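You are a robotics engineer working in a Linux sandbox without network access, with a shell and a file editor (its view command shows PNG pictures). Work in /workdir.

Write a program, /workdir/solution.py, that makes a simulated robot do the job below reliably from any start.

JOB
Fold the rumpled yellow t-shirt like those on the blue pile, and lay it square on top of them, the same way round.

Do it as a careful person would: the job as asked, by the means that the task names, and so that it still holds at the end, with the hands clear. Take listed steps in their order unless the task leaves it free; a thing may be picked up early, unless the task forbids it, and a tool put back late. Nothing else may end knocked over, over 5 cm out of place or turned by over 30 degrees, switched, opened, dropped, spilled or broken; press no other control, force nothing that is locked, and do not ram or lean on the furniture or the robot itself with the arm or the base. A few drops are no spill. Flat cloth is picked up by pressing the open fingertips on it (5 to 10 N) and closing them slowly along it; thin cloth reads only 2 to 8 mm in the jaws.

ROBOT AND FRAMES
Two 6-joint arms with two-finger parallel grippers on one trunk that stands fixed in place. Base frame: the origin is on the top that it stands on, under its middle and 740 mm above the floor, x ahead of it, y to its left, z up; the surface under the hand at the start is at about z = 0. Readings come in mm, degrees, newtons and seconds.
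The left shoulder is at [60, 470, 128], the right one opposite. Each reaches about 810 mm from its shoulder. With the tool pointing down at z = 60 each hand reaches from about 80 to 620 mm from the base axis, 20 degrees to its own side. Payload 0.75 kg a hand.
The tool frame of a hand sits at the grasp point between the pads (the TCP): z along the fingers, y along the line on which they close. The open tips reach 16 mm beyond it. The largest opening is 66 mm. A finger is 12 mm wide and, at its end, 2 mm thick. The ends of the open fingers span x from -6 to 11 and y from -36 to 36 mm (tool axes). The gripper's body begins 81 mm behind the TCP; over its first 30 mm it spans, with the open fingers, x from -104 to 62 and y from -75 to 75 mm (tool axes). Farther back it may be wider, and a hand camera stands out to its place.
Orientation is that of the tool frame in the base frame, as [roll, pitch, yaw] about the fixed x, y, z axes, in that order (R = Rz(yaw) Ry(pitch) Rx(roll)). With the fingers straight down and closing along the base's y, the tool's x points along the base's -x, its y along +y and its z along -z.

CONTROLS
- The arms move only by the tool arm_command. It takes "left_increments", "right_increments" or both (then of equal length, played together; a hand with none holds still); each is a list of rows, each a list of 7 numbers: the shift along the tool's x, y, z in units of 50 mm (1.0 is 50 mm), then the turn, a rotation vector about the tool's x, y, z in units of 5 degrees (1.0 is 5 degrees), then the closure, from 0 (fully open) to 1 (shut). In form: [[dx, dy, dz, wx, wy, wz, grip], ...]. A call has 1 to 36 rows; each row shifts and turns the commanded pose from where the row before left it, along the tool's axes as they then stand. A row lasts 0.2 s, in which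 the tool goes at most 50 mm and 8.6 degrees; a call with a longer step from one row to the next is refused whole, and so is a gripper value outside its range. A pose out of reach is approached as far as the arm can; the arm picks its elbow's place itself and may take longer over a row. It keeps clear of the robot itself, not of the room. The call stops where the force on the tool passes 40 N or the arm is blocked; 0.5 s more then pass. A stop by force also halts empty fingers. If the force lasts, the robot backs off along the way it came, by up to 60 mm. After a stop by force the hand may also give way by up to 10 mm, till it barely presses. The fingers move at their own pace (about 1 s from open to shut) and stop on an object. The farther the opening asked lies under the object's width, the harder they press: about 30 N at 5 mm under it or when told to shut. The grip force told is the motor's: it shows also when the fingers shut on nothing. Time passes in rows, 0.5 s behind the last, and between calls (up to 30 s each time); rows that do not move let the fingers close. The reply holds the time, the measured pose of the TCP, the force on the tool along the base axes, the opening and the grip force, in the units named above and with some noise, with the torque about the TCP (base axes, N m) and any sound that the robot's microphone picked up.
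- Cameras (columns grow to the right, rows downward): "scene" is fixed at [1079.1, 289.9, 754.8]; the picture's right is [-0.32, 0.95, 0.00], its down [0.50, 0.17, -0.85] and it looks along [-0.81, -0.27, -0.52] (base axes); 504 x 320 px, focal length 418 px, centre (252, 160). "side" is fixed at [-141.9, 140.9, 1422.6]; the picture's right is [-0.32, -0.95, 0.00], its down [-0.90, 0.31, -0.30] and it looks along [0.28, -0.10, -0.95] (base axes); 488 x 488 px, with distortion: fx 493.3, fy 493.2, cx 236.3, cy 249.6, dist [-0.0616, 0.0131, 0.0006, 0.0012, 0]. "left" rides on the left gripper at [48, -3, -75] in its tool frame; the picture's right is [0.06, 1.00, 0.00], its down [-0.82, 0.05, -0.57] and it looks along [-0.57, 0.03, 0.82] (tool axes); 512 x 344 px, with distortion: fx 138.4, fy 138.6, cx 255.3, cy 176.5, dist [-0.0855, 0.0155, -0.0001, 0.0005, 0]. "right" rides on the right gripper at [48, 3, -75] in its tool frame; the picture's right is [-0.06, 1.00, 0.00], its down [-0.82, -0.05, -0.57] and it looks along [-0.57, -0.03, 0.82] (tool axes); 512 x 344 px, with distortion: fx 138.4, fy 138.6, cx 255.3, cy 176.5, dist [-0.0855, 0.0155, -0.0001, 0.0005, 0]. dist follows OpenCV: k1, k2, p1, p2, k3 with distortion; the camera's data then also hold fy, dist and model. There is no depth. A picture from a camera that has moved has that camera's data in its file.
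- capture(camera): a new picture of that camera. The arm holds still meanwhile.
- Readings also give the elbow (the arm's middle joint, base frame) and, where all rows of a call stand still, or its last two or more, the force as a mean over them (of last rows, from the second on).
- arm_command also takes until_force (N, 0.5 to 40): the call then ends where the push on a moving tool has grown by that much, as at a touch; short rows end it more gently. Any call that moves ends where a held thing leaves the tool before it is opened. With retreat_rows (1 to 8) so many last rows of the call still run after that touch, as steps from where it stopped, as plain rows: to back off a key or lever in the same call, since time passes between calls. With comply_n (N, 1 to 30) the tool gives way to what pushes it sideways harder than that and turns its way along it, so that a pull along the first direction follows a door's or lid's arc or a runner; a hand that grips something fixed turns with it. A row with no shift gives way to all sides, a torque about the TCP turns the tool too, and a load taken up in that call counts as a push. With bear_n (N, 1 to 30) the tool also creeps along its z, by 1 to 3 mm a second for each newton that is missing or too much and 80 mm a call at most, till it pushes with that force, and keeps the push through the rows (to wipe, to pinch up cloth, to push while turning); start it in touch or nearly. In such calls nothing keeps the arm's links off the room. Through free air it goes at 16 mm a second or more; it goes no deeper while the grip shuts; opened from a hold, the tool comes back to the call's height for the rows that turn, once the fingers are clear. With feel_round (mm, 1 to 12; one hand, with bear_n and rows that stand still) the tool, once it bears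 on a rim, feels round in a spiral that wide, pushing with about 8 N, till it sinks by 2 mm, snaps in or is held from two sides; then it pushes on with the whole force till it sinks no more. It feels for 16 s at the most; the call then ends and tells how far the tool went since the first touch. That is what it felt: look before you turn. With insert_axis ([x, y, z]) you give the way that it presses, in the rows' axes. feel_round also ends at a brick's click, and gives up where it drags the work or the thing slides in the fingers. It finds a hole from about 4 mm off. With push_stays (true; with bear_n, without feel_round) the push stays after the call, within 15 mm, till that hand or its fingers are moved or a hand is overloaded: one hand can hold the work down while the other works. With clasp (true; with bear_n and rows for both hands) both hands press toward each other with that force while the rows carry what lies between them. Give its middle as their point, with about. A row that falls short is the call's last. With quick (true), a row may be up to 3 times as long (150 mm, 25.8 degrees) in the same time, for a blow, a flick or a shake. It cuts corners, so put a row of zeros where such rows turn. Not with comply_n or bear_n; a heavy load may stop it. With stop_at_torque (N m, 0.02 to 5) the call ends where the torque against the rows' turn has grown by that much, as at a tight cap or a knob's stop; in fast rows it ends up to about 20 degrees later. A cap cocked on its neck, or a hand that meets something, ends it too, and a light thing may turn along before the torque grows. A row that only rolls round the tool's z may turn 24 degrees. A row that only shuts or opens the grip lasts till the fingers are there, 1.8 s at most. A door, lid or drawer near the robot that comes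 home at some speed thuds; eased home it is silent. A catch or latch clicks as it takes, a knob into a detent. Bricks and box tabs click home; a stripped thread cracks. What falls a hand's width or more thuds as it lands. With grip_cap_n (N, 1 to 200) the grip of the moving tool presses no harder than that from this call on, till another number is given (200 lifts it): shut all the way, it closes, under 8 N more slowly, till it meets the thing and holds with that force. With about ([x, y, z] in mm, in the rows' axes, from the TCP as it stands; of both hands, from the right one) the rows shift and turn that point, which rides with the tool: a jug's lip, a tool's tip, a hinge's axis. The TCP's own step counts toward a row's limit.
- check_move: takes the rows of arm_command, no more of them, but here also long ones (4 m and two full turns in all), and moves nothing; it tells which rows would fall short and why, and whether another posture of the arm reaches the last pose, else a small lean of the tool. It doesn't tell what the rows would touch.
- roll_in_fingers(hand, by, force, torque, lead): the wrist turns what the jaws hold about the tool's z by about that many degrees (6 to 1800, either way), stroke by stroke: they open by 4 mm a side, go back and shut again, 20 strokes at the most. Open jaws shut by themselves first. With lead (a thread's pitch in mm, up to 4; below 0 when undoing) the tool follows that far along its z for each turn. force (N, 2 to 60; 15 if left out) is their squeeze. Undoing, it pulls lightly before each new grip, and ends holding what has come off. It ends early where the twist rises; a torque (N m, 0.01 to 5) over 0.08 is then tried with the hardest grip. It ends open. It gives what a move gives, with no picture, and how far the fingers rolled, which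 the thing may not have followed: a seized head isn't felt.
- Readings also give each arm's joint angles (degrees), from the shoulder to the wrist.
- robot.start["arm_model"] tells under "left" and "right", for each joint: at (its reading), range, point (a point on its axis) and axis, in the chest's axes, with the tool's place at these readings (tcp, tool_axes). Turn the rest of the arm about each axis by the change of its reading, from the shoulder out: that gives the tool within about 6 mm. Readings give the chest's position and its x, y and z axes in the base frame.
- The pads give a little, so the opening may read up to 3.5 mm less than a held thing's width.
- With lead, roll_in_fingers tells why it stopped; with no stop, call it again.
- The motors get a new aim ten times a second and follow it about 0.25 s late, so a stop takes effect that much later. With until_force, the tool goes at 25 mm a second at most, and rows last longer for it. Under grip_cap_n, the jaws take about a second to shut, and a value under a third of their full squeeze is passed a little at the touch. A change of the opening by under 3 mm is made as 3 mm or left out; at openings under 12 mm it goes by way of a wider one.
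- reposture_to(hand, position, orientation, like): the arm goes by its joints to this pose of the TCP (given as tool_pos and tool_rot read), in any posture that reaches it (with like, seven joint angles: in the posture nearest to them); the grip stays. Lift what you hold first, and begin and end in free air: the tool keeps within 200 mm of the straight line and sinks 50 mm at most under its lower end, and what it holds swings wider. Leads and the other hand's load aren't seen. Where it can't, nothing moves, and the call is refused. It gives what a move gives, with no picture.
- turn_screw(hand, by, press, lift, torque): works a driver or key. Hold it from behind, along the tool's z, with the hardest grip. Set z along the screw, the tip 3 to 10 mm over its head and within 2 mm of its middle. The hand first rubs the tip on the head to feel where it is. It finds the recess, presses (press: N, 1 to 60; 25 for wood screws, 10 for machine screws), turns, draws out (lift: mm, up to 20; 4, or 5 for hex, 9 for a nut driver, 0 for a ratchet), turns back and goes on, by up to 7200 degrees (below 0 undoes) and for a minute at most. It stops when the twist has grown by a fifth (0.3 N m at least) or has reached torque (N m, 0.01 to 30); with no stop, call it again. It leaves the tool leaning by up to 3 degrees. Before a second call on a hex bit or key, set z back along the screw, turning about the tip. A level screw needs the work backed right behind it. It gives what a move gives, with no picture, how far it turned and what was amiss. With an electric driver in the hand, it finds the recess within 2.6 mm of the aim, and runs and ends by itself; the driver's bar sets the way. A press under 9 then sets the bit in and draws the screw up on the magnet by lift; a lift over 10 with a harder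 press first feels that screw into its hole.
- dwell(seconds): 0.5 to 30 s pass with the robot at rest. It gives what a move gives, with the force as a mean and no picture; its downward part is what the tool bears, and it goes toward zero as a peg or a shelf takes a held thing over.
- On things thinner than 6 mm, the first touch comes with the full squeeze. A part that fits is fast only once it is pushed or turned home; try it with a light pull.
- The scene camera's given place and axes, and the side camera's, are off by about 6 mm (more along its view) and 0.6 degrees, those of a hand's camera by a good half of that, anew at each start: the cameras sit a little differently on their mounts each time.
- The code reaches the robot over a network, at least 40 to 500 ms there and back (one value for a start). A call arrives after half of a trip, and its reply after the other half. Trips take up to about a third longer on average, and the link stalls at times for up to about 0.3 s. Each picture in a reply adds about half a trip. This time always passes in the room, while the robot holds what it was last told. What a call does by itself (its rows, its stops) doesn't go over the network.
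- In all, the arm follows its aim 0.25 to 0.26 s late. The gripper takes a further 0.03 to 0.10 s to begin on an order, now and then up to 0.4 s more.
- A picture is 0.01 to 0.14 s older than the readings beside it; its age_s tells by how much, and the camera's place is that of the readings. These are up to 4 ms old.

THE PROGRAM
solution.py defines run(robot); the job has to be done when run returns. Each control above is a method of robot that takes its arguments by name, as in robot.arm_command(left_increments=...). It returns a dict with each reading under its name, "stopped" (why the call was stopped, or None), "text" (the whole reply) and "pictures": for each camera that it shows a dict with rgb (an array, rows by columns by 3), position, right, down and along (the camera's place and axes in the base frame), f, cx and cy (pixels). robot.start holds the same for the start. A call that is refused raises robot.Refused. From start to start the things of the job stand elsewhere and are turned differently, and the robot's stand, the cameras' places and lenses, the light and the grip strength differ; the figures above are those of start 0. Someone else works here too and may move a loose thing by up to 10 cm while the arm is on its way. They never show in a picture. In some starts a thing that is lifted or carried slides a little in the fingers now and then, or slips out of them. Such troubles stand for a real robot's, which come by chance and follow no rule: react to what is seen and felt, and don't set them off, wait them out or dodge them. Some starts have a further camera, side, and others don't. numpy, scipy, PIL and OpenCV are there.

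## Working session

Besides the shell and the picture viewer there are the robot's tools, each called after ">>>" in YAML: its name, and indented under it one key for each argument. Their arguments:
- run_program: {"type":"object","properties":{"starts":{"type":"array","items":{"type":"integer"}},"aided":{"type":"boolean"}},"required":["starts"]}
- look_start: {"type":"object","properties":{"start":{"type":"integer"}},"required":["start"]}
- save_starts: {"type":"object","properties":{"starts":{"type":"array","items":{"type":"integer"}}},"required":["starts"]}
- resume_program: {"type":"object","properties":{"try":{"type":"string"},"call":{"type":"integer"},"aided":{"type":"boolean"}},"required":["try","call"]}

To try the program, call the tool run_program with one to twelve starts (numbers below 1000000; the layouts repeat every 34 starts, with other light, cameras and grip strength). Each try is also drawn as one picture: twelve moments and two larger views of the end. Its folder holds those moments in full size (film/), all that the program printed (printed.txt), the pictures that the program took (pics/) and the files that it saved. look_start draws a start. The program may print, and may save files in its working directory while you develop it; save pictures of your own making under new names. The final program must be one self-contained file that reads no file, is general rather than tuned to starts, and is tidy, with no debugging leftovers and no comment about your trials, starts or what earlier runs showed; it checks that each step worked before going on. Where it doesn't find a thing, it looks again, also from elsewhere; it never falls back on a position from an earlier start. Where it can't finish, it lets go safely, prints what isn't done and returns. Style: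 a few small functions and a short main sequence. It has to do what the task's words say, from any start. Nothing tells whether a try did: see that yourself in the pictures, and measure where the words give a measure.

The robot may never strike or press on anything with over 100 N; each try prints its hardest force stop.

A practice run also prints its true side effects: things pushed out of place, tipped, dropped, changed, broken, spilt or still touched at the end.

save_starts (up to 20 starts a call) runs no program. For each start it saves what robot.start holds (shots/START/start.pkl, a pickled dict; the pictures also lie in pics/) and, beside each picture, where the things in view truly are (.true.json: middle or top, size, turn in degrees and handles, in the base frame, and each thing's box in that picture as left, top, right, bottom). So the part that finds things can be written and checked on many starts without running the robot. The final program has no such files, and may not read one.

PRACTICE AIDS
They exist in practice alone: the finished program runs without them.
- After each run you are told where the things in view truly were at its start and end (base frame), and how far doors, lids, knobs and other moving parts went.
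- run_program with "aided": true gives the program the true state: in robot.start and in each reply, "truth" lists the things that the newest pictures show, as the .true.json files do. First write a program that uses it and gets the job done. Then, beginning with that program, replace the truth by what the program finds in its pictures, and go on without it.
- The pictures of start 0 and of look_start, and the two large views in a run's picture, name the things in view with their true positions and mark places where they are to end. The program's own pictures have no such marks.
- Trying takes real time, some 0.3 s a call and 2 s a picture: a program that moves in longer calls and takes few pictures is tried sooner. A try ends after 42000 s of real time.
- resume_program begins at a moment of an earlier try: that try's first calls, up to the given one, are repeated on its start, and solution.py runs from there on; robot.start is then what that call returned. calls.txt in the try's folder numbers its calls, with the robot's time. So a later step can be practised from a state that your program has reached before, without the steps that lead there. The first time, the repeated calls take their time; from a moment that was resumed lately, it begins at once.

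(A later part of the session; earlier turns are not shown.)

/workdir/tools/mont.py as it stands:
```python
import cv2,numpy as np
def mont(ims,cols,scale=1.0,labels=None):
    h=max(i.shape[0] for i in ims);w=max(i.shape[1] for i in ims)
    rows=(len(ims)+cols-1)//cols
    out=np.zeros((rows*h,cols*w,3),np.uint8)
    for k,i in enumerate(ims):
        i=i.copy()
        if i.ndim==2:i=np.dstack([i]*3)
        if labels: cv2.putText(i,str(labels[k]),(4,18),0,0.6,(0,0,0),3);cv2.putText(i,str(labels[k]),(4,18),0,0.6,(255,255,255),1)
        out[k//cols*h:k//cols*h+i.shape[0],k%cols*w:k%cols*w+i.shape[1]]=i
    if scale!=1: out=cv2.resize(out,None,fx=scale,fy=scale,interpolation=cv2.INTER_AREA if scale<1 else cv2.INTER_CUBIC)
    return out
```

View /workdir/view/b.png

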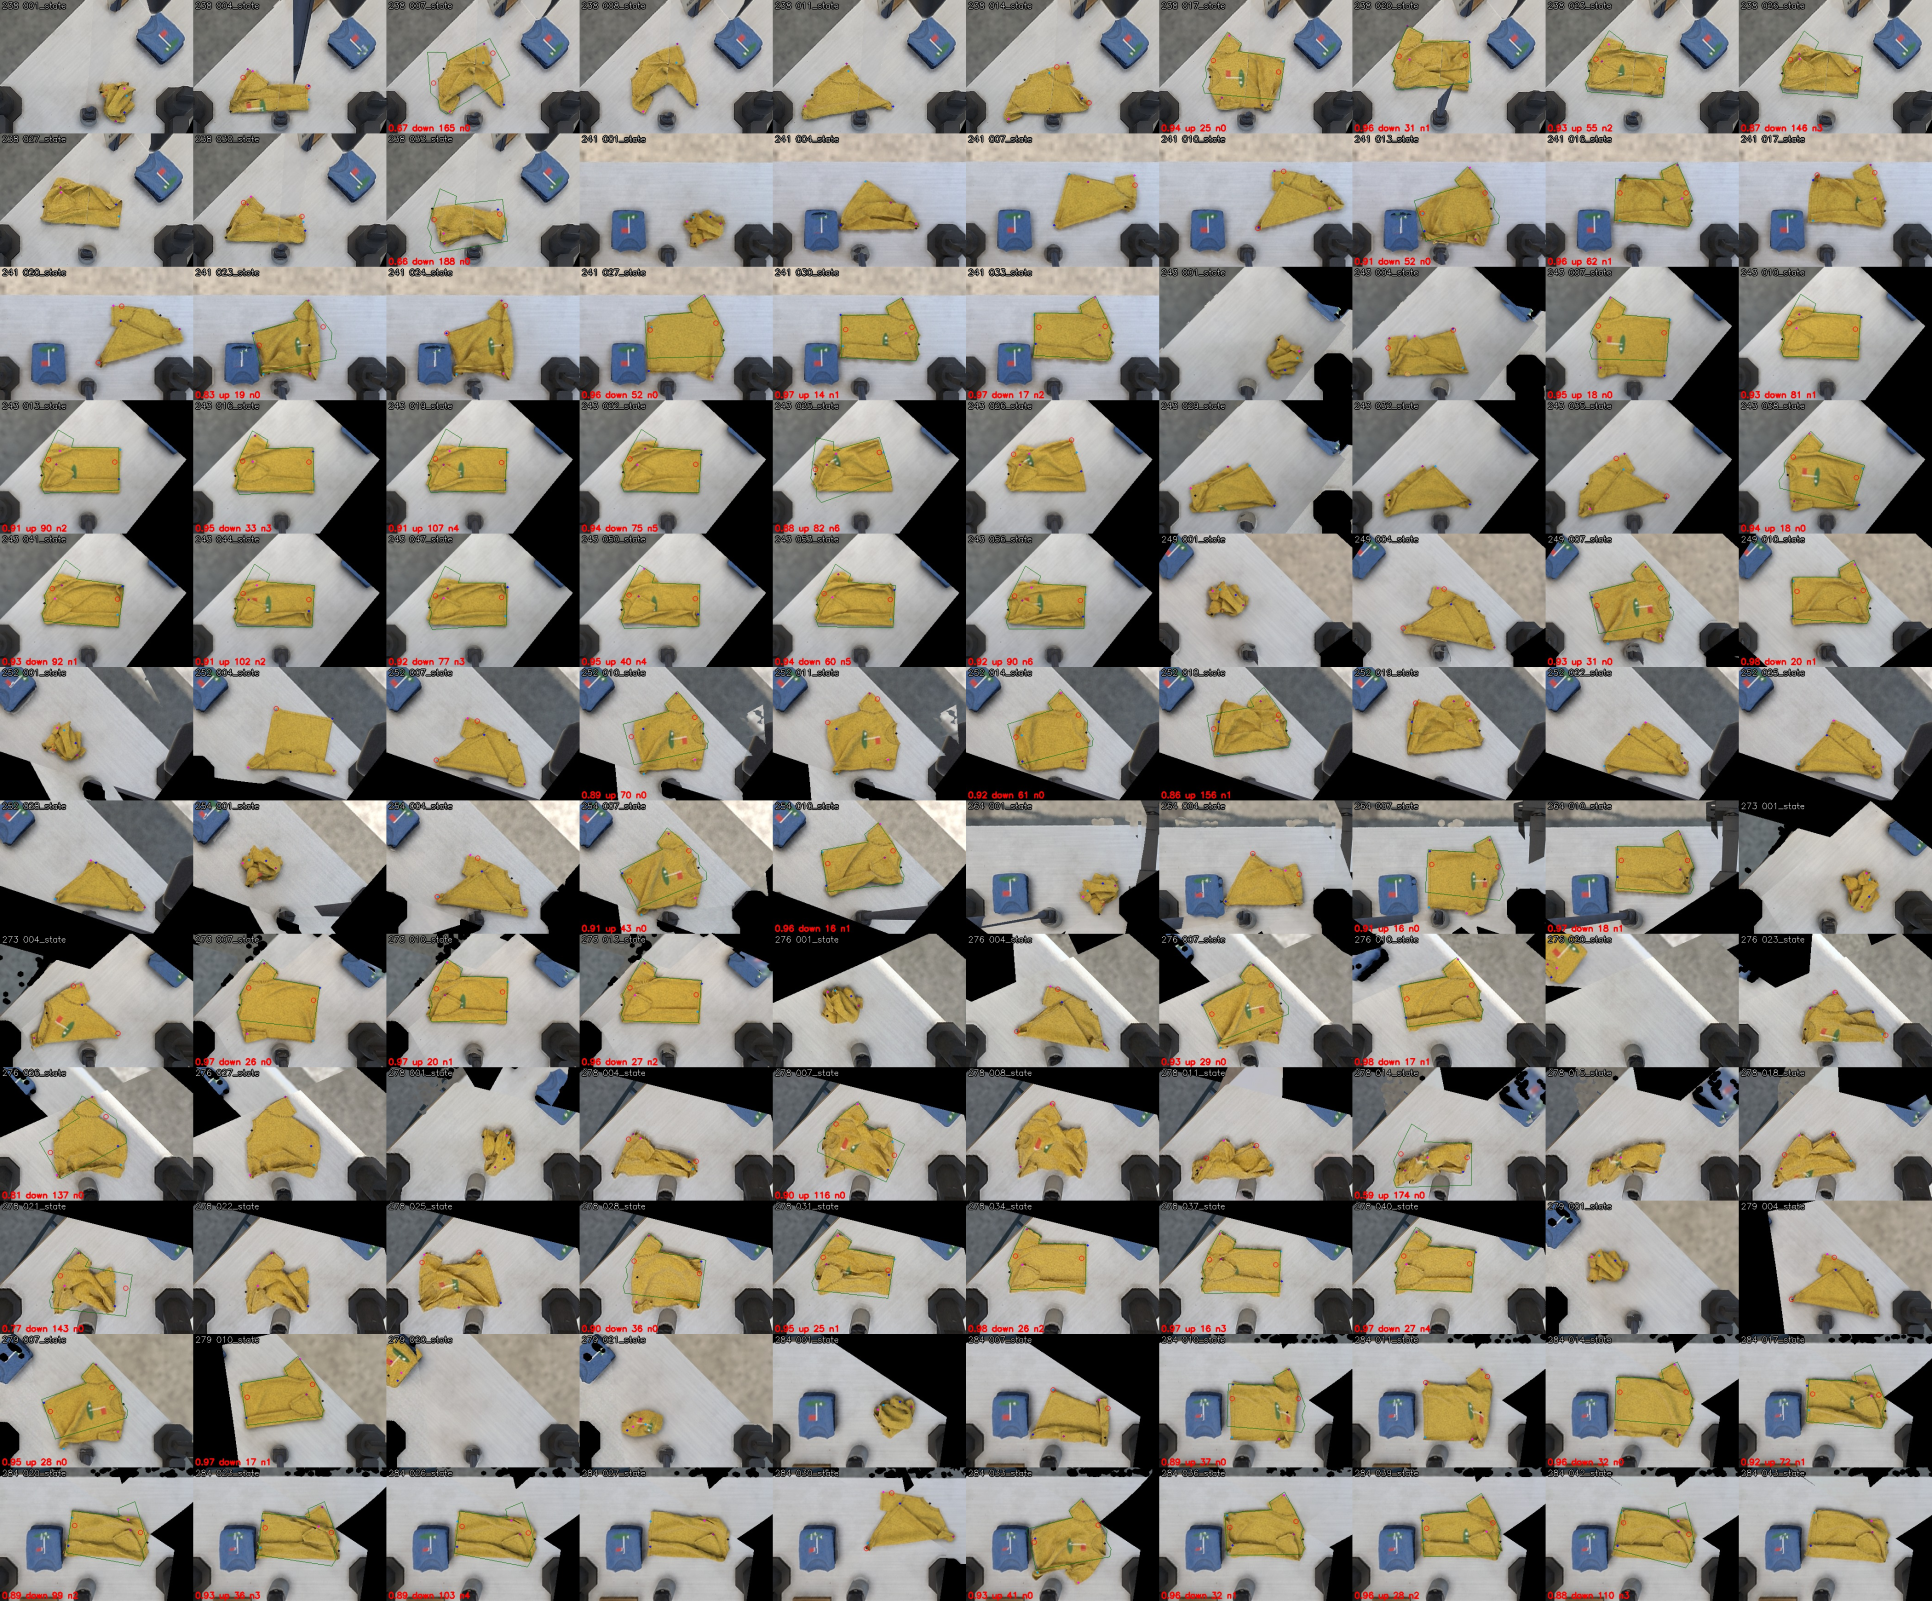

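```bash
cd /workdir && cat dev/p1_arms.py dev/p4_grip.py
```

```text
from itertools import combinations

import cv2
import numpy as np
from scipy import ndimage
from scipy.optimize import least_squares
from scipy.spatial import ConvexHull
from scipy.spatial.transform import Rotation

cv2.setNumThreads(1)
HANDS = ("left", "right")
OTHER = {"left": "right", "right": "left"}
SIDE = {"left": 1, "right": -1}
SHOULDER = {h: np.array([60.0, 470.0 * SIDE[h], 128.0]) for h in HANDS}
UPPER_ARM, FOREARM, HAND = 306.0, 300.0, 216.0
FRICTION, SAG = np.array([(0.24, 0.44, 0.49, 0.17, 0.1, 0.38), (0, 0.12, 0.04, 0, 0, 0)])
DOWN = Rotation.from_euler("y", 180, degrees=True)
OPENING = 66.0
TIP = 16.0
BODY = np.array([(-95, 0, -108, 28), (-50, 0, -125, 28), (0, 50, -95, 26), (0, -50, -95, 26),
                 (45, 0, -80, 20), (0, 0, -145, 40), (0, 0, -200, 42)], float)
MAST_ROOM, BASE_ROOM = np.array([20, 30, 36, 36, 36, 36, 36]), 98


class Trouble(Exception):
    """A step did not work."""


def unit(v):
    v = np.asarray(v, float)
    return v / (np.linalg.norm(v) + 1e-9)


def heading(v):
    return np.degrees(np.arctan2(v[1], v[0]))


def direction(angle):
    return np.array([np.cos(np.radians(angle)), np.sin(np.radians(angle))])


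def wrap(angle, period=360):
    return (angle + period / 2) % period - period / 2


def azimuth(hand, p):
    return heading(np.asarray(p[:2]) - SHOULDER[hand][:2])


def radius(hand, p):
    return np.linalg.norm(np.asarray(p)[..., :2] - SHOULDER[hand][:2], axis=-1)


def forearm(wrist):
    """The forearm's direction when the wrist is there, counted from the shoulder (one or many)."""
    span, flat = (np.linalg.norm(wrist[..., :n], axis=-1, keepdims=True) for n in (3, 2))
    bend = np.arccos(np.clip((span ** 2 + FOREARM ** 2 - UPPER_ARM ** 2) / (2 * span * FOREARM), -1, 1))
    rise = np.arctan2(wrist[..., 2:], flat) - bend
    return np.concatenate([np.cos(rise) * wrist[..., :2] / flat, np.sin(rise)], -1)


def reachable(hand, p, axis):
    """Whether the fingertips get to p with the fingers along axis (one or many)."""
    wrist = p - HAND * axis - SHOULDER[hand]
    return (np.linalg.norm(wrist, axis=-1) < 588) & ((forearm(wrist) * axis).sum(-1) > np.cos(np.radians(116)))


def joint_effects(hand, p, turn, beside=0):
    """How the tool, or a point beside it, shifts (mm) and turns (degrees) for one degree of each joint."""
    axis = turn.apply([0, 0, 1])
    wrist = p - (HAND - TIP) * axis - SHOULDER[hand]
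    hinge, arm = np.append(direction(heading(wrist) + 90), 0), forearm(wrist)
    axes = np.array([(0, 0, 1), hinge, hinge, arm, unit(np.cross(arm, axis)), axis])
    pivots = SHOULDER[hand] + [0 * wrist, 0 * wrist, wrist - FOREARM * arm, wrist, wrist, wrist]
    return np.c_[np.radians(np.cross(axes, p + beside - pivots)), axes]


def displaced(p, turn, error):
    return p + error[..., :3], Rotation.from_rotvec(error[..., 3:], degrees=True) * turn


def difference(pose, other):
    return np.r_[pose[0] - other[0], (pose[1] * other[1].inv()).as_rotvec(degrees=True)]


def attitude(hand, pose):
    """Tool orientation for pose = (x, y, z, yaw, pitch, roll): clear of mast and arm base, leant out as reach needs."""
    inner, from_mast = -SIDE[hand], max(np.linalg.norm(pose[:2]), 60)
    most = 180 + inner * heading(pose) - np.degrees(np.arcsin(55 / from_mast)) + 2 * max(from_mast - 140, 0)
    pose = np.r_[pose[:3], inner * min(inner * pose[3], most), pose[4:]]
    hinge = np.append(direction(azimuth(hand, pose) - 90), 0)
    leans = Rotation.from_rotvec(np.arange(0, 125, 0.5)[:, None] * hinge, degrees=True)
    post, room = (SHOULDER[hand][:2], BASE_ROOM) if pose[1] * SIDE[hand] > 210 else (np.zeros(2), MAST_ROOM)
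    for away in range(0, 50, 2):
        turn = Rotation.from_euler("ZYX", leaning(pose, heading(post - pose[:2]), away)[3:6] * [1, -1, 1], degrees=True) * DOWN
        good = reachable(hand, pose[:3], leans.apply(turn.apply([0, 0, 1])))
        turn = leans[int(good.argmax())] * turn
        body = pose[:3] + turn.apply(BODY[:, :3] - [0, 0, TIP])
        if good.any() and (np.linalg.norm(body[:, :2] - post, axis=1) - BODY[:, 3] > room).all():
            return turn
    raise Trouble("the %s hand cannot reach %s" % (hand, np.round(pose[:3])))


def at(xy, z, yaw, pitch=0.0, roll=0.0, gap=0.0):
    return np.array([xy[0], xy[1], z, yaw, pitch, roll, gap], float)


def leaning(pose, toward, angle):
    """The pose with its fingers leant toward a heading."""
    return pose + np.r_[0, 0, 0, 0, angle * direction(toward - pose[3]), 0]


def room_between(places):
    """Millimetres between the bodies of the two hands."""
    left, right = (places[h][0] + places[h][1].apply(BODY[:, :3]) for h in HANDS)
    return (np.linalg.norm(left[:, None] - right, axis=2) - BODY[:, 3:] - BODY[:, 3]).min()


class Arms:
    """Drives both hands through waypoints (x, y, z, yaw, pitch, roll, gap)."""

    def __init__(self, robot):
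        self.robot, self.reading = robot, robot.start
        self.aim, self.way, self.lag = {}, {}, {}
        self.errors = {h: np.zeros(12) for h in HANDS}
        for hand in HANDS:
            self.resync(hand)

    def measured(self, hand):
        return (np.array(self.reading[hand + "_tool_pos"], float),
                Rotation.from_euler("xyz", self.reading[hand + "_tool_rot"], degrees=True))

    def offset(self, hand, p, turn):
        """How far the tool is shifted and turned from a pose that its motors read."""
        return self.errors[hand][:6] @ joint_effects(hand, p, turn)

    def as_read(self, hand, *pose):
        """What the motors read when the tool truly is at a pose."""
        return displaced(*pose, -self.offset(hand, *displaced(*pose, -self.offset(hand, *pose))))

    def gap(self, hand):
        return self.reading[hand + "_gripper_width"]

    def resync(self, hand):
        self.aim[hand], self.lag[hand] = self.measured(hand), np.zeros(6)
        p, turn = displaced(*self.aim[hand], self.offset(hand, *self.aim[hand]))
        yaw, pitch, roll = (turn * DOWN.inv()).as_euler("ZYX", degrees=True)
        gap = 0 if self.reading[hand + "_grip_force"] > 5 or self.gap(hand) < 12 else self.gap(hand)
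        tip = p + turn.apply([0, 0, TIP])
        self.way[hand] = at(tip, tip[2], azimuth(hand, p) + wrap(yaw - azimuth(hand, p)), -pitch, roll, gap)

    def track(self, steps, speed):
        """Rows of poses for the hands that move, as long as the robot allows."""
        hands = [h for h in HANDS if any(h in s for s in steps)]
        way, last, rows = dict(self.way), dict(self.aim), []
        for step in steps:
            goal = {h: np.asarray(step.get(h, way[h]), float) for h in hands}
            pace = step.get("speed", speed) * 0.2
            size = max(max(np.linalg.norm((goal[h] - way[h])[:3]), 5 * np.abs(goal[h] - way[h])[3:6].max()) for h in hands)
            shares = np.linspace(0, 1, int(size / 25) + 2)
            cost, before = [0.0], last
            for share in shares[1:]:
                now = self.places({h: way[h] + share * (goal[h] - way[h]) for h in hands})
                cost.append(cost[-1] + 1e-6 + max(max(np.linalg.norm(now[h][0] - before[h][0]) / pace,
                            np.degrees((before[h][1].inv() * now[h][1]).magnitude()) / 7.5) for h in hands))
                before = now
            count = max(int(np.ceil(cost[-1])), step.get("rows", 1))
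            for share in np.interp(np.arange(1, count + 1) / count * cost[-1], cost, shares):
                between = {h: way[h] + share * (goal[h] - way[h]) for h in hands}
                last = self.places(between)
                rows.append((between, last))
            way.update(goal)
        return hands, rows

    def places(self, ways):
        """The tools' positions and orientations at the waypoints, leant apart where the hands would meet."""
        both = {**self.way, **ways}
        for lean in range(45):
            turns = {h: attitude(h, leaning(way, heading(both[OTHER[h]] - way), lean)) for h, way in ways.items()}
            places = {h: self.as_read(h, ways[h][:3] - turn.apply([0, 0, TIP]), turn) for h, turn in turns.items()}
            if room_between({**self.aim, **places}) > 18:
                return places
        raise Trouble("the hands would meet")

    def lead(self, hand, pose):
        """Aims at a pose; gives the command that gets the tool there against the friction and sag of its joints."""
        effects = joint_effects(hand, *pose)
        turned = np.linalg.lstsq(effects.T, difference(pose, self.aim[hand]), rcond=0.003)[0]
        self.aim[hand], self.lag[hand] = pose, np.clip(self.lag[hand] + 2 * turned, -FRICTION, FRICTION)
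        return displaced(*pose, (self.lag[hand] + SAG * effects[:, 2]) @ effects)

    def increments(self, hands, rows):
        """The rows as the robot takes them, split where they are too long."""
        increments, last = {h: [] for h in hands}, {h: self.lead(h, self.aim[h]) for h in hands}
        for way, poses in rows:
            steps = {h: difference(self.lead(h, poses[h]), last[h]) for h in hands}
            parts = int(max((np.linalg.norm(step.reshape(2, 3), axis=1) / (49.5, 8.5)).max() for step in steps.values())) + 1
            for h in hands * parts:
                shift, spin = last[h][1].inv().apply(steps[h].reshape(2, 3) / parts)
                increments[h].append(np.r_[shift / 50, spin / 5, np.clip(1 - way[h][6] / OPENING, 0, 1)].tolist())
                last[h] = displaced(*last[h], steps[h] / parts)
        return increments

    def move(self, *steps, speed=230, **press):
        """Plays the steps ({hand: waypoint}); False if the robot stopped on the way."""
        hands, rows = self.track(steps, speed)
        increments = self.increments(hands, rows)
        self.way.update(rows[-1][0])
        for first in range(0, len(increments[hands[0]]), 36):
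            self.reading = self.robot.arm_command(**{h + "_increments": increments[h][first:first + 36] for h in hands}, **press)
            log_reading(self.reading, self.aim, hands)  # dev
            if self.reading["stopped"]:
                break
        errors = {h: difference(self.measured(h), self.aim[h]) for h in hands}
        short = [h for h in hands if self.reading["stopped"] or np.linalg.norm(errors[h][:2 if press else 3]) > 45]
        for h, error in errors.items():
            self.aim[h] = displaced(*self.aim[h], np.r_[0, 0, error[2] - 4, 0, 0, 0] if press else 0.5 * error)
        for h in short:
            self.resync(h)
        return not short

    def repose(self, hand, way):
        """Gets a hand to a waypoint, by its joints if the straight way is barred."""
        if not self.move({hand: way}):
            self.reading = self.robot.reposture_to(hand=hand, position=way[:3].tolist(), orientation=[180, 0, 180])
            self.resync(hand)

    def shifted(self, hand, dx=0.0, dy=0.0, dz=0.0, gap=None):
        way = self.way[hand] + [dx, dy, dz, 0, 0, 0, 0]
        way[6] = way[6] if gap is None else gap
        return way

    def picture(self, camera):
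        """A picture with its camera's true pose, and for a hand how that depends on its joints and its mount."""
        reply = self.robot.capture(camera=camera)
        note_truth(reply)  # dev
        picture = dict(reply["pictures"][camera])
        place, axes = np.array(picture["position"], float), np.array([picture[k] for k in ("right", "down", "along")], float)
        picture["pose"] = place, Rotation.from_matrix(axes.T)
        if camera in HANDS:
            p, turn = self.measured(camera)
            picture["effects"] = np.vstack([joint_effects(camera, p, turn, place - p), np.kron(np.eye(2), axes)])
            picture["pose"] = displaced(*picture["pose"], self.errors[camera] @ picture["effects"])
        return picture


def grip_pose(hand, point, closing, z=0.0):
    """The least turned and leant pose that sets both fingertips level at a point."""
    base = azimuth(hand, point)
    wanted = wrap(closing - 90 - base, 180)
    options = [(abs(wanted) * (1 - share) + 0.5 * pitch, base + wanted * share, pitch)
               for share in np.linspace(0, 1, 10) for pitch in range(0, 50, 2)]
    for _, yaw, pitch in sorted(options):
        axis = np.append(direction(yaw) * np.sin(np.radians(pitch)), -np.cos(np.radians(pitch)))
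        if reachable(hand, np.append(point + 6 * direction(base), z + 12), axis):
            return at(point, z, yaw, pitch)
    raise Trouble("a part of the shirt lies out of reach")


def backed(hand, pose, back, ahead=0.0, gap=OPENING):
    """The pose drawn back along its fingers and moved toward where its camera looks."""
    point = pose[:3] - attitude(hand, pose).apply([ahead, 0, back])
    point[:2] *= max(1, (20 + back) / np.linalg.norm(point[:2]))
    return np.r_[point, pose[3:6], gap]


def drive(arms, *steps, speed=220):
    """Moves, and checks that the hands got there and that the shut ones still hold the shirt."""
    holding = [h for h in HANDS if arms.way[h][6] == 0]
    if not arms.move(*steps, speed=speed):
        raise Trouble("a hand was held up")
    if any(arms.gap(h) < 0.6 for h in holding):
        raise Trouble("the shirt slipped out")


def sight(arms, mask, poses, z):
    """Corrects grip poses by what each hand's camera sees from just above them."""
    shifts = {h: np.zeros(2) for h in poses}
    for _ in range(3):
        aimed = {h: poses[h] + np.r_[shifts[h], np.zeros(5)] for h in poses}
        drive(arms, {h: backed(h, aimed[h], 105, 18) for h in poses})
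        before = dict(shifts)
        for h in poses:
            view = look(arms, h, z)
            shifts[h] = shifts[h] + refine(view, view.yellow, moved(mask, shifts[h]) > 0, aimed[h][:2])
            show_sight(view, mask, shifts[h], poses[h])  # dev
        if all(np.linalg.norm(shifts[h] - before[h]) < 30 for h in poses):
            break
    log("sight", shifts)  # dev
    return {h: poses[h] + np.r_[shifts[h], np.zeros(5)] for h in poses}


def close_on(arms, poses, gap, **press):
    """Sets the open fingertips on the cloth and closes them along it."""
    drive(arms, {h: backed(h, poses[h], 45, gap=gap) for h in poses}, {**{h: backed(h, poses[h], 2, gap=gap) for h in poses}, "speed": 70})
    if not arms.move({**{h: arms.shifted(h) for h in poses}, "rows": 2}, {h: arms.shifted(h, gap=0) for h in poses}, **press):
        arms.move({h: arms.shifted(h, gap=0) for h in poses})
    log("closed", {h: arms.gap(h) for h in poses})  # dev


def pinch(arms, mask, poses, gap=50, least=0.8):
    """Pinches the shirt at each hand's pose; a hand that misses tries again, wider, farther in and rolled a little."""
    inside = GRID[mask]
    for roll in (4, -8, 4, 0):
        close_on(arms, sight(arms, mask, poses, 3 + max(p[2] for p in poses.values())), gap, bear_n=7)
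        missed = [h for h in poses if not least < arms.gap(h) < 25]
        if not missed:
            return
        release(arms, missed)
        poses, gap = {h: poses[h] + np.r_[5 * inward(inside, poses[h][:2]), 0, 0, 0, roll, 0] for h in missed}, gap + 6
    raise Trouble("the shirt could not be pinched")


def release(arms, hands, gap=40):
    arms.move({h: arms.shifted(h, gap=gap) for h in hands}, {h: backed(h, arms.way[h], 40, gap=gap) for h in hands},
              {h: backed(h, arms.shifted(h, dz=85), 45, gap=gap) * [1, 1, 1, 1, 0.7, 0.7, 1] for h in hands})


def inward(inside, point):
    return unit(inside[np.linalg.norm(inside - point, axis=1) < 55].mean(0) - point)


def extreme(mask, toward, near=(0, 0), within=np.inf):
    """The outline's farthest point along a heading."""
    points = outline(mask)
    return points[np.argmax(points @ direction(toward) - 3 * np.maximum(np.linalg.norm(points - near, axis=1) - within, 0))]


def pinch_tip(arms, mask, hand, tip):
    way = inward(GRID[mask], tip)
    pinch(arms, mask, {hand: grip_pose(hand, tip + 18 * way, heading(way))}, 46)


def pinch_edge(arms, mask, corners):
    """Takes an edge by its two corners, the jaws closing across it."""
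    across = heading(corners["left"] - corners["right"]) + 90
    pinch(arms, mask, {h: grip_pose(h, c + 18 * inward(GRID[mask], c), across) for h, c in corners.items()}, 40)
```

```bash
cd /workdir && cat dev/p0_dev.py; cat dev/quick.py; cat tools/dm.py; ls runs/054_start243 | head -40; sed -n 1,60p runs/054_start243/printed.txt | cut -c1-200
```

```text
import os as _os, time as _time, json as _json, traceback as _tb
import numpy as np, cv2
_T0 = _time.time()
_LOG = open("log.txt", "a")
START = int(_os.getcwd().split("start")[-1].split("_")[0]) if "start" in _os.getcwd() else -1
RESUMED = False
_N = [0]; TRUTH = {}; LAST = [None, None]; _MOS = [None, None]
def log(*a):
    print("[%5.0f]" % (_time.time() - _T0), *a, file=_LOG, flush=True)
def note_truth(r):
    for x in r.get("truth", []) or []:
        if "yellow" in x["name"]: TRUTH["shirt"] = x
        if "blue" in x["name"] and x["centre"][2] > 20: TRUTH["pile"] = x
        if "blue" in x["name"] and x["centre"][2] < 20: TRUTH["lower"] = x["centre"][:2] + [x["yaw"]]
    return r
def log_reading(r, aim, hands):
    note_truth(r)
    s = "t=%.1f" % r["t"]
    for h in hands:
        s += " | %s %s e%s w%.1f F%s" % (h[0], np.round(r[h + "_tool_pos"]).astype(int).tolist(), np.round(np.array(r[h + "_tool_pos"]) - aim[h][0]).astype(int).tolist(), r[h + "_gripper_width"], np.round(r[h + "_wrist_force"]).astype(int).tolist())
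    extra = [l for l in r["text"].split("\n") if l and not l.startswith(("t:", "left_", "right_", "chest", "left joints", "right joints", "stops so"))]
    log(s, r["stopped"] or "", [e for e in extra if e != r["stopped"]] or "")
def save(tag, rgb):
    _N[0] += 1; log("saved", _N[0], tag)
    cv2.imwrite("d%03d_%s.jpg" % (_N[0], tag), np.ascontiguousarray(rgb[..., ::-1]), [cv2.IMWRITE_JPEG_QUALITY, 92])
def mark(img, xy, col=(255, 0, 0), r=4):
    cv2.circle(img, tuple(int(v) for v in np.round(to_cell(np.asarray(xy)[:2]))), r, col, 1, cv2.LINE_AA)
def draw(img, poly, col):
    cv2.polylines(img, [np.round(to_cell(poly)).astype(np.int32)], True, col, 1)
def mark_truth(img):
    t = TRUTH.get("shirt")
    if t:
        for p, c in zip(t["own_corners"] + [t["neck"]], [(0, 0, 255), (0, 160, 255), (255, 0, 255), (160, 0, 160), (0, 0, 0)]):
            mark(img, p, c, 2); mark(img, p, c, 1)
        log("truth", t["own_corners"], t["neck"], t.get("lies_open"), t.get("top_z"))
def rgb_of(view):
    return np.ascontiguousarray(np.clip(view.top * 190, 0, 255).astype(np.uint8) * (view.sharpness > 0)[..., None])
def merge_picture(view, shift, votes, k):
    img = np.dstack([moved(c, shift) for c in np.moveaxis(rgb_of(view), 2, 0)]).astype(np.uint8)
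    good = moved((view.known | grown(blob(view.yellow), 0)) & (view.sharpness > 0), shift) > 0
    if k: img = np.where((good & ~_MOS[1])[..., None], img, _MOS[0]); good |= _MOS[1]; log("merged", k, shift)
    _MOS[:] = img, good
    return img
def show_shirt(tag, points=(), poly=None, text=""):
    img = np.ascontiguousarray(LAST[0]).copy(); mark_truth(img)
    for p in points: mark(img, p, (255, 0, 0), 5)
    if poly is not None: draw(img, poly, (0, 110, 0))
    img = img[60:350, 90:510].copy(); cv2.putText(img, text, (4, 284), 0, 0.6, (255, 0, 0), 2); save(tag, img)
def show_sight(view, mask, shift, pose):
    img = rgb_of(view); draw(img, outline(mask) + shift, (0, 110, 0)); mark_truth(img); p = pose[:2] + shift
    for s in (1, -1): mark(img, p + s * 22 * direction(pose[3] + 90), (255, 0, 0), 2)
    c, r = np.round(to_cell(p)).astype(int); img = np.pad(img, ((60, 60), (60, 60), (0, 0)))
    save("sight", cv2.resize(img[r:r + 120, c:c + 120], None, fx=2, fy=2, interpolation=cv2.INTER_CUBIC))
def snap(arms, tag):
    save(tag, arms.picture("scene")["rgb"]); t = TRUTH.get("shirt")
    if t: log("truth", t["own_corners"], t["neck"], t.get("lies_open"), t.get("top_z"))
P = dict(halves=START % 4 < 2, side=20, lean=17, taut=1.05, snaps=0, lower=0, slack=4, yaw=0)
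def hang_snap(arms):
    for c in ("scene", "side"): save("hang" + c, arms.picture(c)["rgb"])
    t = TRUTH.get("shirt"); log("hang", {h: (arms.measured(h)[0] + arms.measured(h)[1].apply([0, 0, 16])).round().tolist() for h in HANDS}, t["own_corners"], t["neck"])
VIEW = [None]
def show_laid(tag, view, frame):
    uu = np.dstack(np.meshgrid(np.arange(150, -150, -1.0), np.arange(140, -140, -1.0), indexing="ij")); c = to_cell(frame.origin + uu @ frame.axes).astype(np.float32)
    im = cv2.remap(rgb_of(view), c[..., 0], c[..., 1], cv2.INTER_CUBIC); cv2.rectangle(im, (140 - 88, 150 - 106), (140 + 88, 150 + 106), (255, 0, 0), 1); save(tag, im)
FIT = []
def obliques(arms, room):
    for h in HANDS:
        try:
            yaw = azimuth(h, room.pile.origin); p = at(room.pile.origin - 165 * direction(yaw), 125, yaw, 50, gap=OPENING)
            if radius(h, p) < 240: continue
            arms.move({**PARK, h: p + [0, 0, 130, 0, 0, 0, 0]}, {h: p}); save("obl", cv2.resize(arms.picture(h)["rgb"][10:190, 126:386], None, fx=2, fy=2, interpolation=cv2.INTER_CUBIC)); arms.move({h: p + [0, 0, 130, 0, 0, 0, 0]})
        except Trouble as e: log("obl", e)

class QuickRoom(Room):
    def __init__(self, arms, pile):
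        self.arms, self.cameras, self.pile = arms, ["side", "scene"], pile
        X, Y, c = GRID[..., 0], GRID[..., 1], pile.origin
        kind = "C" if START % 34 in (3, 12, 21, 26, 27, 28) else "A" if START % 34 in (0, 1, 2, 5, 6, 9, 10, 13, 15, 18, 19, 25, 31) else "B"
        self.table = (X < 500) if kind == "C" else (X - Y < 640) if kind == "B" else (X + Y < 652)
        self.hem_hand, self.sleeve_hand = HANDS if kind != "A" else HANDS[::-1]
        self.far = SIDE[self.hem_hand]
import sys,glob,cv2,numpy as np
sys.path.insert(0,'/workdir/tools')
from mont import mont
# dm.py run starts pattern cols scale
run=sys.argv[1];starts=sys.argv[2].split(',');pat=sys.argv[3];cols=int(sys.argv[4]);sc=float(sys.argv[5])
if starts==['all']: starts=sorted([d.split('start')[1] for d in glob.glob(f'/workdir/runs/{run}_start*')],key=int)
S=[];L=[]
for s in starts:
    fs=sorted(sum([glob.glob(f'/workdir/runs/{run}_start{s}/d*{p}*.jpg') for p in pat.split(',')],[]))
    for f in fs:
        im=cv2.imread(f)
        if im.shape[:2]==(525,700): im=im[60:430,110:590]
        S.append(im);L.append(s+' '+f.split('/')[-1][1:-4])
cv2.imwrite('/workdir/view/a.png',mont(S,cols,sc,L))
calls.txt
d001_state.jpg
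d002_sight.jpg
d003_sight.jpg
d004_state.jpg
d005_sight.jpg
d006_sight.jpg
d007_state.jpg
d008_sight.jpg
d009_sight.jpg
d010_state.jpg
d011_sight.jpg
d012_sight.jpg
d013_state.jpg
d014_sight.jpg
d015_sight.jpg
d016_state.jpg
d017_sight.jpg
d018_sight.jpg
d019_state.jpg
d020_sight.jpg
d021_sight.jpg
d022_state.jpg
d023_sight.jpg
d024_sight.jpg
d025_state.jpg
d026_state.jpg
d027_sight.jpg
d028_sight.jpg
d029_state.jpg
d030_sight.jpg
d031_sight.jpg
d032_state.jpg
d033_sight.jpg
d034_sight.jpg
d035_state.jpg
d036_sight.jpg
d037_sight.jpg
d038_state.jpg
d039_sight.jpg
Not done: the shirt could not be laid flat in time.
```

```bash
cd /workdir && cat dev/p3_room.py; cat dev/e45.py; grep -n "state" runs/054_start243/log.txt | head -5
```

```text
HALF_SHIRT = np.array([(0, 157), (259, 160), (245, 205), (330, 255), (388, 132), (423, 51), (406, 0)], float)
SHIRT = np.vstack([HALF_SHIRT, HALF_SHIRT[-2::-1] * [1, -1]])
CORNERS = np.array([(1, 1), (1, -1), (-1, -1), (-1, 1)], float)
PILE, PILE_TOP, FLAG = CORNERS * [106, 88], 41.0, (-3, -20)
PARK = {h: at((260, 480 * SIDE[h]), 250, 0, gap=OPENING) for h in HANDS}
LOOK_ROUND = np.array([(400, 470, 380, 0, 40), (450, 400, 350, -10, 70), (330, 180, 350, -47, 70), (300, 230, 380, -45, 40),
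                       (250, 220, 300, -10, 30), (380, 420, 300, -50, 30), (300, 380, 380, 0, 8), (249, 178, 380, -57, 15)])


def view_pose(hand, target, height):
    """A pose from which the hand's camera has the target in the middle of its free view."""
    yaw = azimuth(hand, target)
    for pitch in range(0, 60, 3):
        xy = np.asarray(target) - direction(yaw) * (height * np.tan(np.radians(pitch)) - 45)
        axis = np.append(direction(yaw) * np.sin(np.radians(pitch)), -np.cos(np.radians(pitch)))
        if reachable(hand, np.append(xy, height), axis) and radius(hand, xy) < 730 - height:
            break
    return at(xy, height, yaw, pitch, gap=OPENING)


def look(arms, camera, z):
    return View(arms.picture(camera), camera, z)


def look_at(arms, target, height, z):
    """Looks at a place with the nearer hand, the other one parked."""
    hand = min(HANDS, key=lambda h: radius(h, target))
    drive(arms, {**PARK, hand: view_pose(hand, target, height)})
    return look(arms, hand, z)


def look_round(arms):
    """Looks round with both hands and learns from that how their readings err; gives the views of the table."""
    pictures, views = {h: [] for h in HANDS}, []
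    for pose in LOOK_ROUND:
        arms.move({h: at(pose[:2] * [1, SIDE[h]], pose[2], pose[3] * SIDE[h], pose[4], gap=OPENING) for h in HANDS})
        for h in HANDS:
            pictures[h].append(arms.picture(h))
    for h in HANDS:
        errors = calibrate(pictures[h])
        arms.errors[h] += errors
        views += [View({**p, "pose": displaced(*p["pose"], errors @ p["effects"])}, h, 0) for p in pictures[h][3:]]
    return views


def table_in(views):
    """The cells that most views show as table top, pale and without grain, or as cloth lying on it."""
    pale = rough = 0
    for view in views:
        covered = grown(opened(view.yellow | view.blue, 8), 30)
        grain = cv2.cornerMinEigenVal(cv2.GaussianBlur(np.log(view.light + 0.03), (0, 0), 1.6), 11)
        pale += view.sharpness * np.where(covered, 0.3, view.votes(cv2.blur(view.light, (5, 5)) > 0.82))
        rough += view.votes(grain > 2.5e-5) * grown(view.known & (view.sharpness > 0.25) & ~covered, -15)
    return blob(opened(blob((pale > 0) & ~opened(cv2.blur(np.sign(rough), (21, 21)) > 0.2, 35)), 70))


def pile_in(view, near, collar=None):
    """The pile's mask, its frame and whether the shirt covers it. It heads to the collar, as from the print's green to its red flag."""
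    around = (view.sharpness > 0) & (distance(near) < 240)
    top = blob((view.blue | view.red | view.green) & around)
    covered = collar is not None and (top & ~view.yellow).sum() * CELL ** 2 < 28000
    if covered:
        top = blob((view.blue | view.yellow) & around)
    red, green = (GRID[colour & grown(top, -5)] for colour in (view.red, view.green))
    if collar is None and min(len(red), len(green)) > 30:
        collar = heading(red.mean(0) - green.mean(0))
    found = top.sum() * CELL ** 2 > 28000 and collar is not None
    return top, box(top, collar)[0] if found else None, covered


def refine(view, seen, mask, point, slack=60):
    """How far from where a mask has it a close view shows the part round a point."""
    votes = view.votes(seen) * (distance(point) < 110)
    if not (votes > 0).any():
        raise Trouble("the cloth is not where it was seen")
    return -least_clash(votes, np.where(mask, 1, -1), slack)[0]


class Room:
    """What is known of the table, and where on it the pile lies."""

    def __init__(self, arms):
        self.arms, self.pile, self.cover, self.skew = arms, None, None, np.zeros(2)
        self.cameras = [c for c in ("side", "scene") if c in arms.robot.start["pictures"]]
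        self.cameras = ["side", "scene"] if arms.robot.start["t"] > 0 else self.cameras  # dev
        self.cameras = self.cameras[-1:] if START % 2 == 0 else self.cameras  # dev
        views = [look(arms, c, 0) for c in self.cameras] + look_round(arms)
        self.table = table_in(views)
        blue = blob((sum(v.sharpness * v.votes(v.blue) for v in views) > 0) & self.table)
        if not blue.any():
            raise Trouble("the blue pile was not found")
        self.home = self.find_pile(GRID[blue].mean(0))
        self.hem_hand, self.sleeve_hand = HANDS if self.pile.origin[1] > 0 else HANDS[::-1]
        self.far = SIDE[self.hem_hand]

    def find_pile(self, near, collar=None):
        """Measures the pile from above; once the shirt covers it, by that and by how the two lay when first seen together."""
        for height in (290, 330, 290):
            top, seen, covered = pile_in(look_at(self.arms, near, height, PILE_TOP), near, collar)
            if seen and np.linalg.norm(seen.origin - near) < 35:
                self.cover = covered and (self.cover or Frame(seen.local(self.pile.origin), self.pile.angle - seen.angle))
                self.pile = Frame(seen(self.cover.origin), seen.angle + self.cover.angle) if covered else seen
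                log("pile", self.pile.origin.round(), round(self.pile.angle), TRUTH.get("pile", {}).get("centre"), TRUTH.get("pile", {}).get("yaw"), TRUTH.get("lower"))  # dev
                return self.pile
            near = GRID[top].mean(0) if top.any() else near
        raise Trouble("the blue pile could not be measured")

    def crowding(self, points):
        """Squared millimetres by which points come too near the table's edge, the pile or the robot."""
        robot = (distance((0, 0)) < 55) | (radius("left", GRID) < 70) | (radius("right", GRID) < 70)
        free = depth(self.table & ~painted(self.pile(PILE * 1.08)) & ~robot)
        cells = np.moveaxis(to_cell(points)[..., ::-1], -1, 0)
        return np.maximum(20 - ndimage.map_coordinates(free, cells, order=0, mode="nearest"), 0) ** 2

    def cost(self, frame, shape, effort):
        shape = np.asarray(shape, float)
        body = [shape.mean(0) + size * (p + share * (q - p) - shape.mean(0))
                for p, q in zip(shape, np.roll(shape, 1, 0)) for share in np.arange(0, 1, 45 / np.linalg.norm(q - p)) for size in (1, 0.7)]
        return self.crowding(np.array([frame(p) for p in body])).sum(0) + effort(frame)

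    def plan(self, angles, shape, effort):
        """The frame that keeps a shape on free table and asks the least effort of the arms."""
        origins = GRID[::5, ::5].reshape(-1, 2)
        origins = origins[(origins[:, 0] > 0) & (origins[:, 0] < 600) & (np.abs(origins[:, 1]) < 420)]
        costs = np.array([self.cost(Frame(origins, a), shape, effort) + 2 * (a - np.mean(angles)) ** 2 for a in angles])
        turn, place = np.unravel_index(costs.argmin(), costs.shape)
        log("plan", origins[place], angles[turn], round(costs.min()))  # dev
        return Frame(origins[place], angles[turn])

    def find_shirt(self, z=3.0):
        """The shirt's mask, and whether its print shows; the hands look where the fixed cameras can't, and fix its place."""
        self.arms.move(PARK)
        around = grown(self.table, 50)
        votes, unseen, printed = np.zeros(around.shape, np.float32), np.ones(around.shape, bool), np.zeros(around.shape, bool)
        places = [self.pile.origin] * bool(self.cover) + [(280, 150), (280, -150), (150, 280), (150, -280)]
        view, cameras = look(self.arms, self.cameras[0], z), self.cameras[1:]
        for _ in range(7):
            new = view.votes(view.yellow) * around
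            shift = least_clash(new, votes, 45)[0] if ((new > 0) & (votes > 0)).sum() > 800 else (0, 0)
            votes = np.where(votes != 0, votes, moved(new, shift))
            printed |= moved((view.red | view.green) & (view.sharpness > 0), shift) > 0
            picture = merge_picture(view, shift, votes, _)  # dev
            shirt = blob(votes > 0)
            hidden = opened(grown(shirt, 15) & ~shirt & (votes == 0) & unseen & around, 4)
            found = shirt.sum() * CELL ** 2 > 12000
            if found and hidden.sum() < 70:
                break
            if cameras:
                view = look(self.arms, cameras.pop(), z)
            elif found or places:
                target = GRID[hidden][np.argsort(GRID[hidden][:, 1])[hidden.sum() // 2]] if found else places.pop(0)
                view = look_at(self.arms, target, 330, z)
                unseen &= (view.sharpness < 0.15) & (distance(target) > 60)
        if not found:
            raise Trouble("the yellow shirt was not found")
        if not self.skew.any() and shirt.sum() * CELL ** 2 > 55000:
            view = look_at(self.arms, GRID[shirt].mean(0), 330, z)
            self.skew = 0.1 - least_clash(view.votes(view.yellow) * grown(shirt, 90), votes, 60)[0]
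            log("skew", self.skew)  # dev
        LAST[:] = [np.dstack([moved(c, self.skew) for c in np.moveaxis(picture, 2, 0)]).astype(np.uint8), shirt]  # dev
        return moved(shirt, self.skew) > 0, (opened(printed, 3) & grown(shirt, -10)).sum() > 50


def strain(hand, points, limit):
    """Squared millimetres by which points lie outside a hand's easy reach."""
    reach, x = radius(hand, points), points[..., 0]
    cramped = np.maximum(200 - reach, 0) + np.maximum(115 - np.where(points[..., 1] * SIDE[hand] < 0, x, np.linalg.norm(points, axis=-1)), 0)
    return np.maximum(reach - limit, 0) ** 2 + 9 * cramped ** 2 + np.maximum(30 - x, 0) ** 2 + 1e-3 * (reach - 450) ** 2


def strains(*pairs):
    """The effort of taking the pairs (first, second, limit) with left and right hand, and the other way round."""
    return [sum(strain(one, first, limit) + strain(OTHER[one], second, limit) for first, second, limit in pairs) for one in HANDS]


def share_out(*pairs):
    """The hands for the first and the second points of the pairs."""
    return HANDS if np.argmin(strains(*pairs)) == 0 else HANDS[::-1]

def run(robot):
    arms = Arms(robot); room = QuickRoom(arms, Frame((415, -370), 46)); place = Frame((225, -175), 85)
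    for h in HANDS: arms.way[h][3:6] = [80 + 90 * (room.far - SIDE[h]), 0, 0]
    line = Frame(place(205, -65 * room.far), place.angle + (87 + P["lower"] / 6.2) * room.far)
    lay(arms, line, span(arms) + P["slack"], [(250, 400)], P.get("fall", [(450, 370), (360, 200), (220, 75)]), room.far * P["lower"])
    shirt, printed = room.find_shirt(); frame, likeness = fit_shirt(shirt, place, room.far); off = side_corners(shirt, frame, room.far)[1]
    show_shirt("state", [], frame(FOLDED_ONCE * [1, room.far]), "%.2f %d a%d" % (likeness, off, frame.angle))
    print(P, round(likeness, 3), round(off), frame.angle)
16:[   54] state side  0 29
18:[   54] saved 1 state
59:[ 1864] state side  2 85
61:[ 1864] saved 4 state
75:[ 2317] state 0.954 up 10+8 0 [ 212. -187.] 86.0
```

```bash
cd /workdir && python - <<'E'
import sys,cv2,glob
sys.path.insert(0,'tools')
from mont import mont
fs=[f'runs/054_start243/d{n:03d}_state.jpg' for n in (7,10,13,16,38,41)]+[f'runs/054_start284/d{n:03d}_state.jpg' for n in (14,17,20,36,39,42)]
cv2.imwrite('view/a.png',mont([cv2.imread(f) for f in fs],3,1.3,[f[-22:] for f in fs]))
E
awk '/state 0.95/{f=1} f{print; n++} n>24{exit}' runs/054_start243/log.txt | cut -c1-220
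```

```text
[ 2317] state 0.954 up 10+8 0 [ 212. -187.] 86.0
[ 2317] truth [[60.0, -170.0, 12.0], [363.0, -201.0, 13.0], [482.0, 126.0, 3.0], [102.0, 178.0, 30.0]] [246.0, 182.0, 1.0] 0.89 30.0
[ 2317] saved 7 state
[ 2320] t=147.6 | l [331, 173, 124] e[0, 0, 2] w65.9 F[-4, 4, -2] | r [298, -144, 121] e[0, -1, 1] w63.6 F[-3, -4, -1]  
[ 2321] truth [[60.0, -170.0, 12.0], [363.0, -201.0, 13.0], [482.0, 126.0, 3.0], [102.0, 178.0, 30.0]] [246.0, 182.0, 1.0] 0.89 30.0
[ 2321] saved 8 sight
[ 2321] truth [[60.0, -170.0, 12.0], [363.0, -201.0, 13.0], [482.0, 126.0, 3.0], [102.0, 178.0, 30.0]] [246.0, 182.0, 1.0] 0.89 30.0
[ 2321] saved 9 sight
[ 2321] sight {'right': array([-2.5,  5. ]), 'left': array([ 2.5, -2.5])}
[ 2330] t=150.7 | l [335, 188, 20] e[1, 1, 1] w42.2 F[0, 0, 2] | r [294, -155, 19] e[0, 0, 1] w42.2 F[1, 1, 2]  
[ 2473] t=156.9 | l [336, 186, 18] e[2, -1, -2] w3.7 F[1, 0, 8] | r [296, -154, 18] e[1, 2, 1] w4.1 F[-2, -2, 8]  
[ 2473] closed {'right': 4.1, 'left': 3.7}
[ 2543] t=160.5 | l [416, 188, 423] e[0, 0, -2] w3.7 F[2, -2, 2] | r [382, -168, 394] e[1, 0, 0] w4.1 F[2, 3, 2]  
[ 2644] t=165.8 | l [172, 208, 44] e[2, 0, 0] w3.3 F[0, -4, -1] | r [155, -132, 41] e[0, 3, 1] w4.1 F[0, 0, 1]  
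[ 2667] t=167.4 | l [156, 213, 170] e[1, 0, -1] w39.6 F[-1, 0, -2] | r [140, -135, 163] e[-1, -2, -3] w40.0 F[-2, 0, -3]  
[ 2669] t=170.9 | l [256, 486, 265] e[-2, -1, -2] w65.5 F[-2, -1, -3] | r [266, -483, 265] e[0, 0, 0] w65.9 F[-3, 0, -4]  
[ 2670] state 0.934 down 7+73 1 [ 232. -177.] 87.0
[ 2670] truth [[378.0, -189.0, 2.0], [218.0, -176.0, 20.0], [317.0, 163.0, 12.0], [393.0, 147.0, 1.0]] [258.0, 240.0, 2.0] 0.71 25.0
[ 2670] saved 10 state
[ 2672] t=175.0 | l [343, 187, 125] e[-1, 0, 2] w65.5 F[-4, 4, 0] | r [317, -135, 121] e[0, -1, 0] w65.9 F[-4, -5, -2]  
[ 2673] truth [[378.0, -189.0, 2.0], [218.0, -176.0, 20.0], [317.0, 163.0, 12.0], [393.0, 147.0, 1.0]] [258.0, 240.0, 2.0] 0.71 25.0
[ 2673] saved 11 sight
[ 2674] truth [[378.0, -189.0, 2.0], [218.0, -176.0, 20.0], [317.0, 163.0, 12.0], [393.0, 147.0, 1.0]] [258.0, 240.0, 2.0] 0.71 25.0
[ 2674] saved 12 sight
[ 2674] sight {'right': array([-2.5,  5. ]), 'left': array([ 0. , -2.5])}
```

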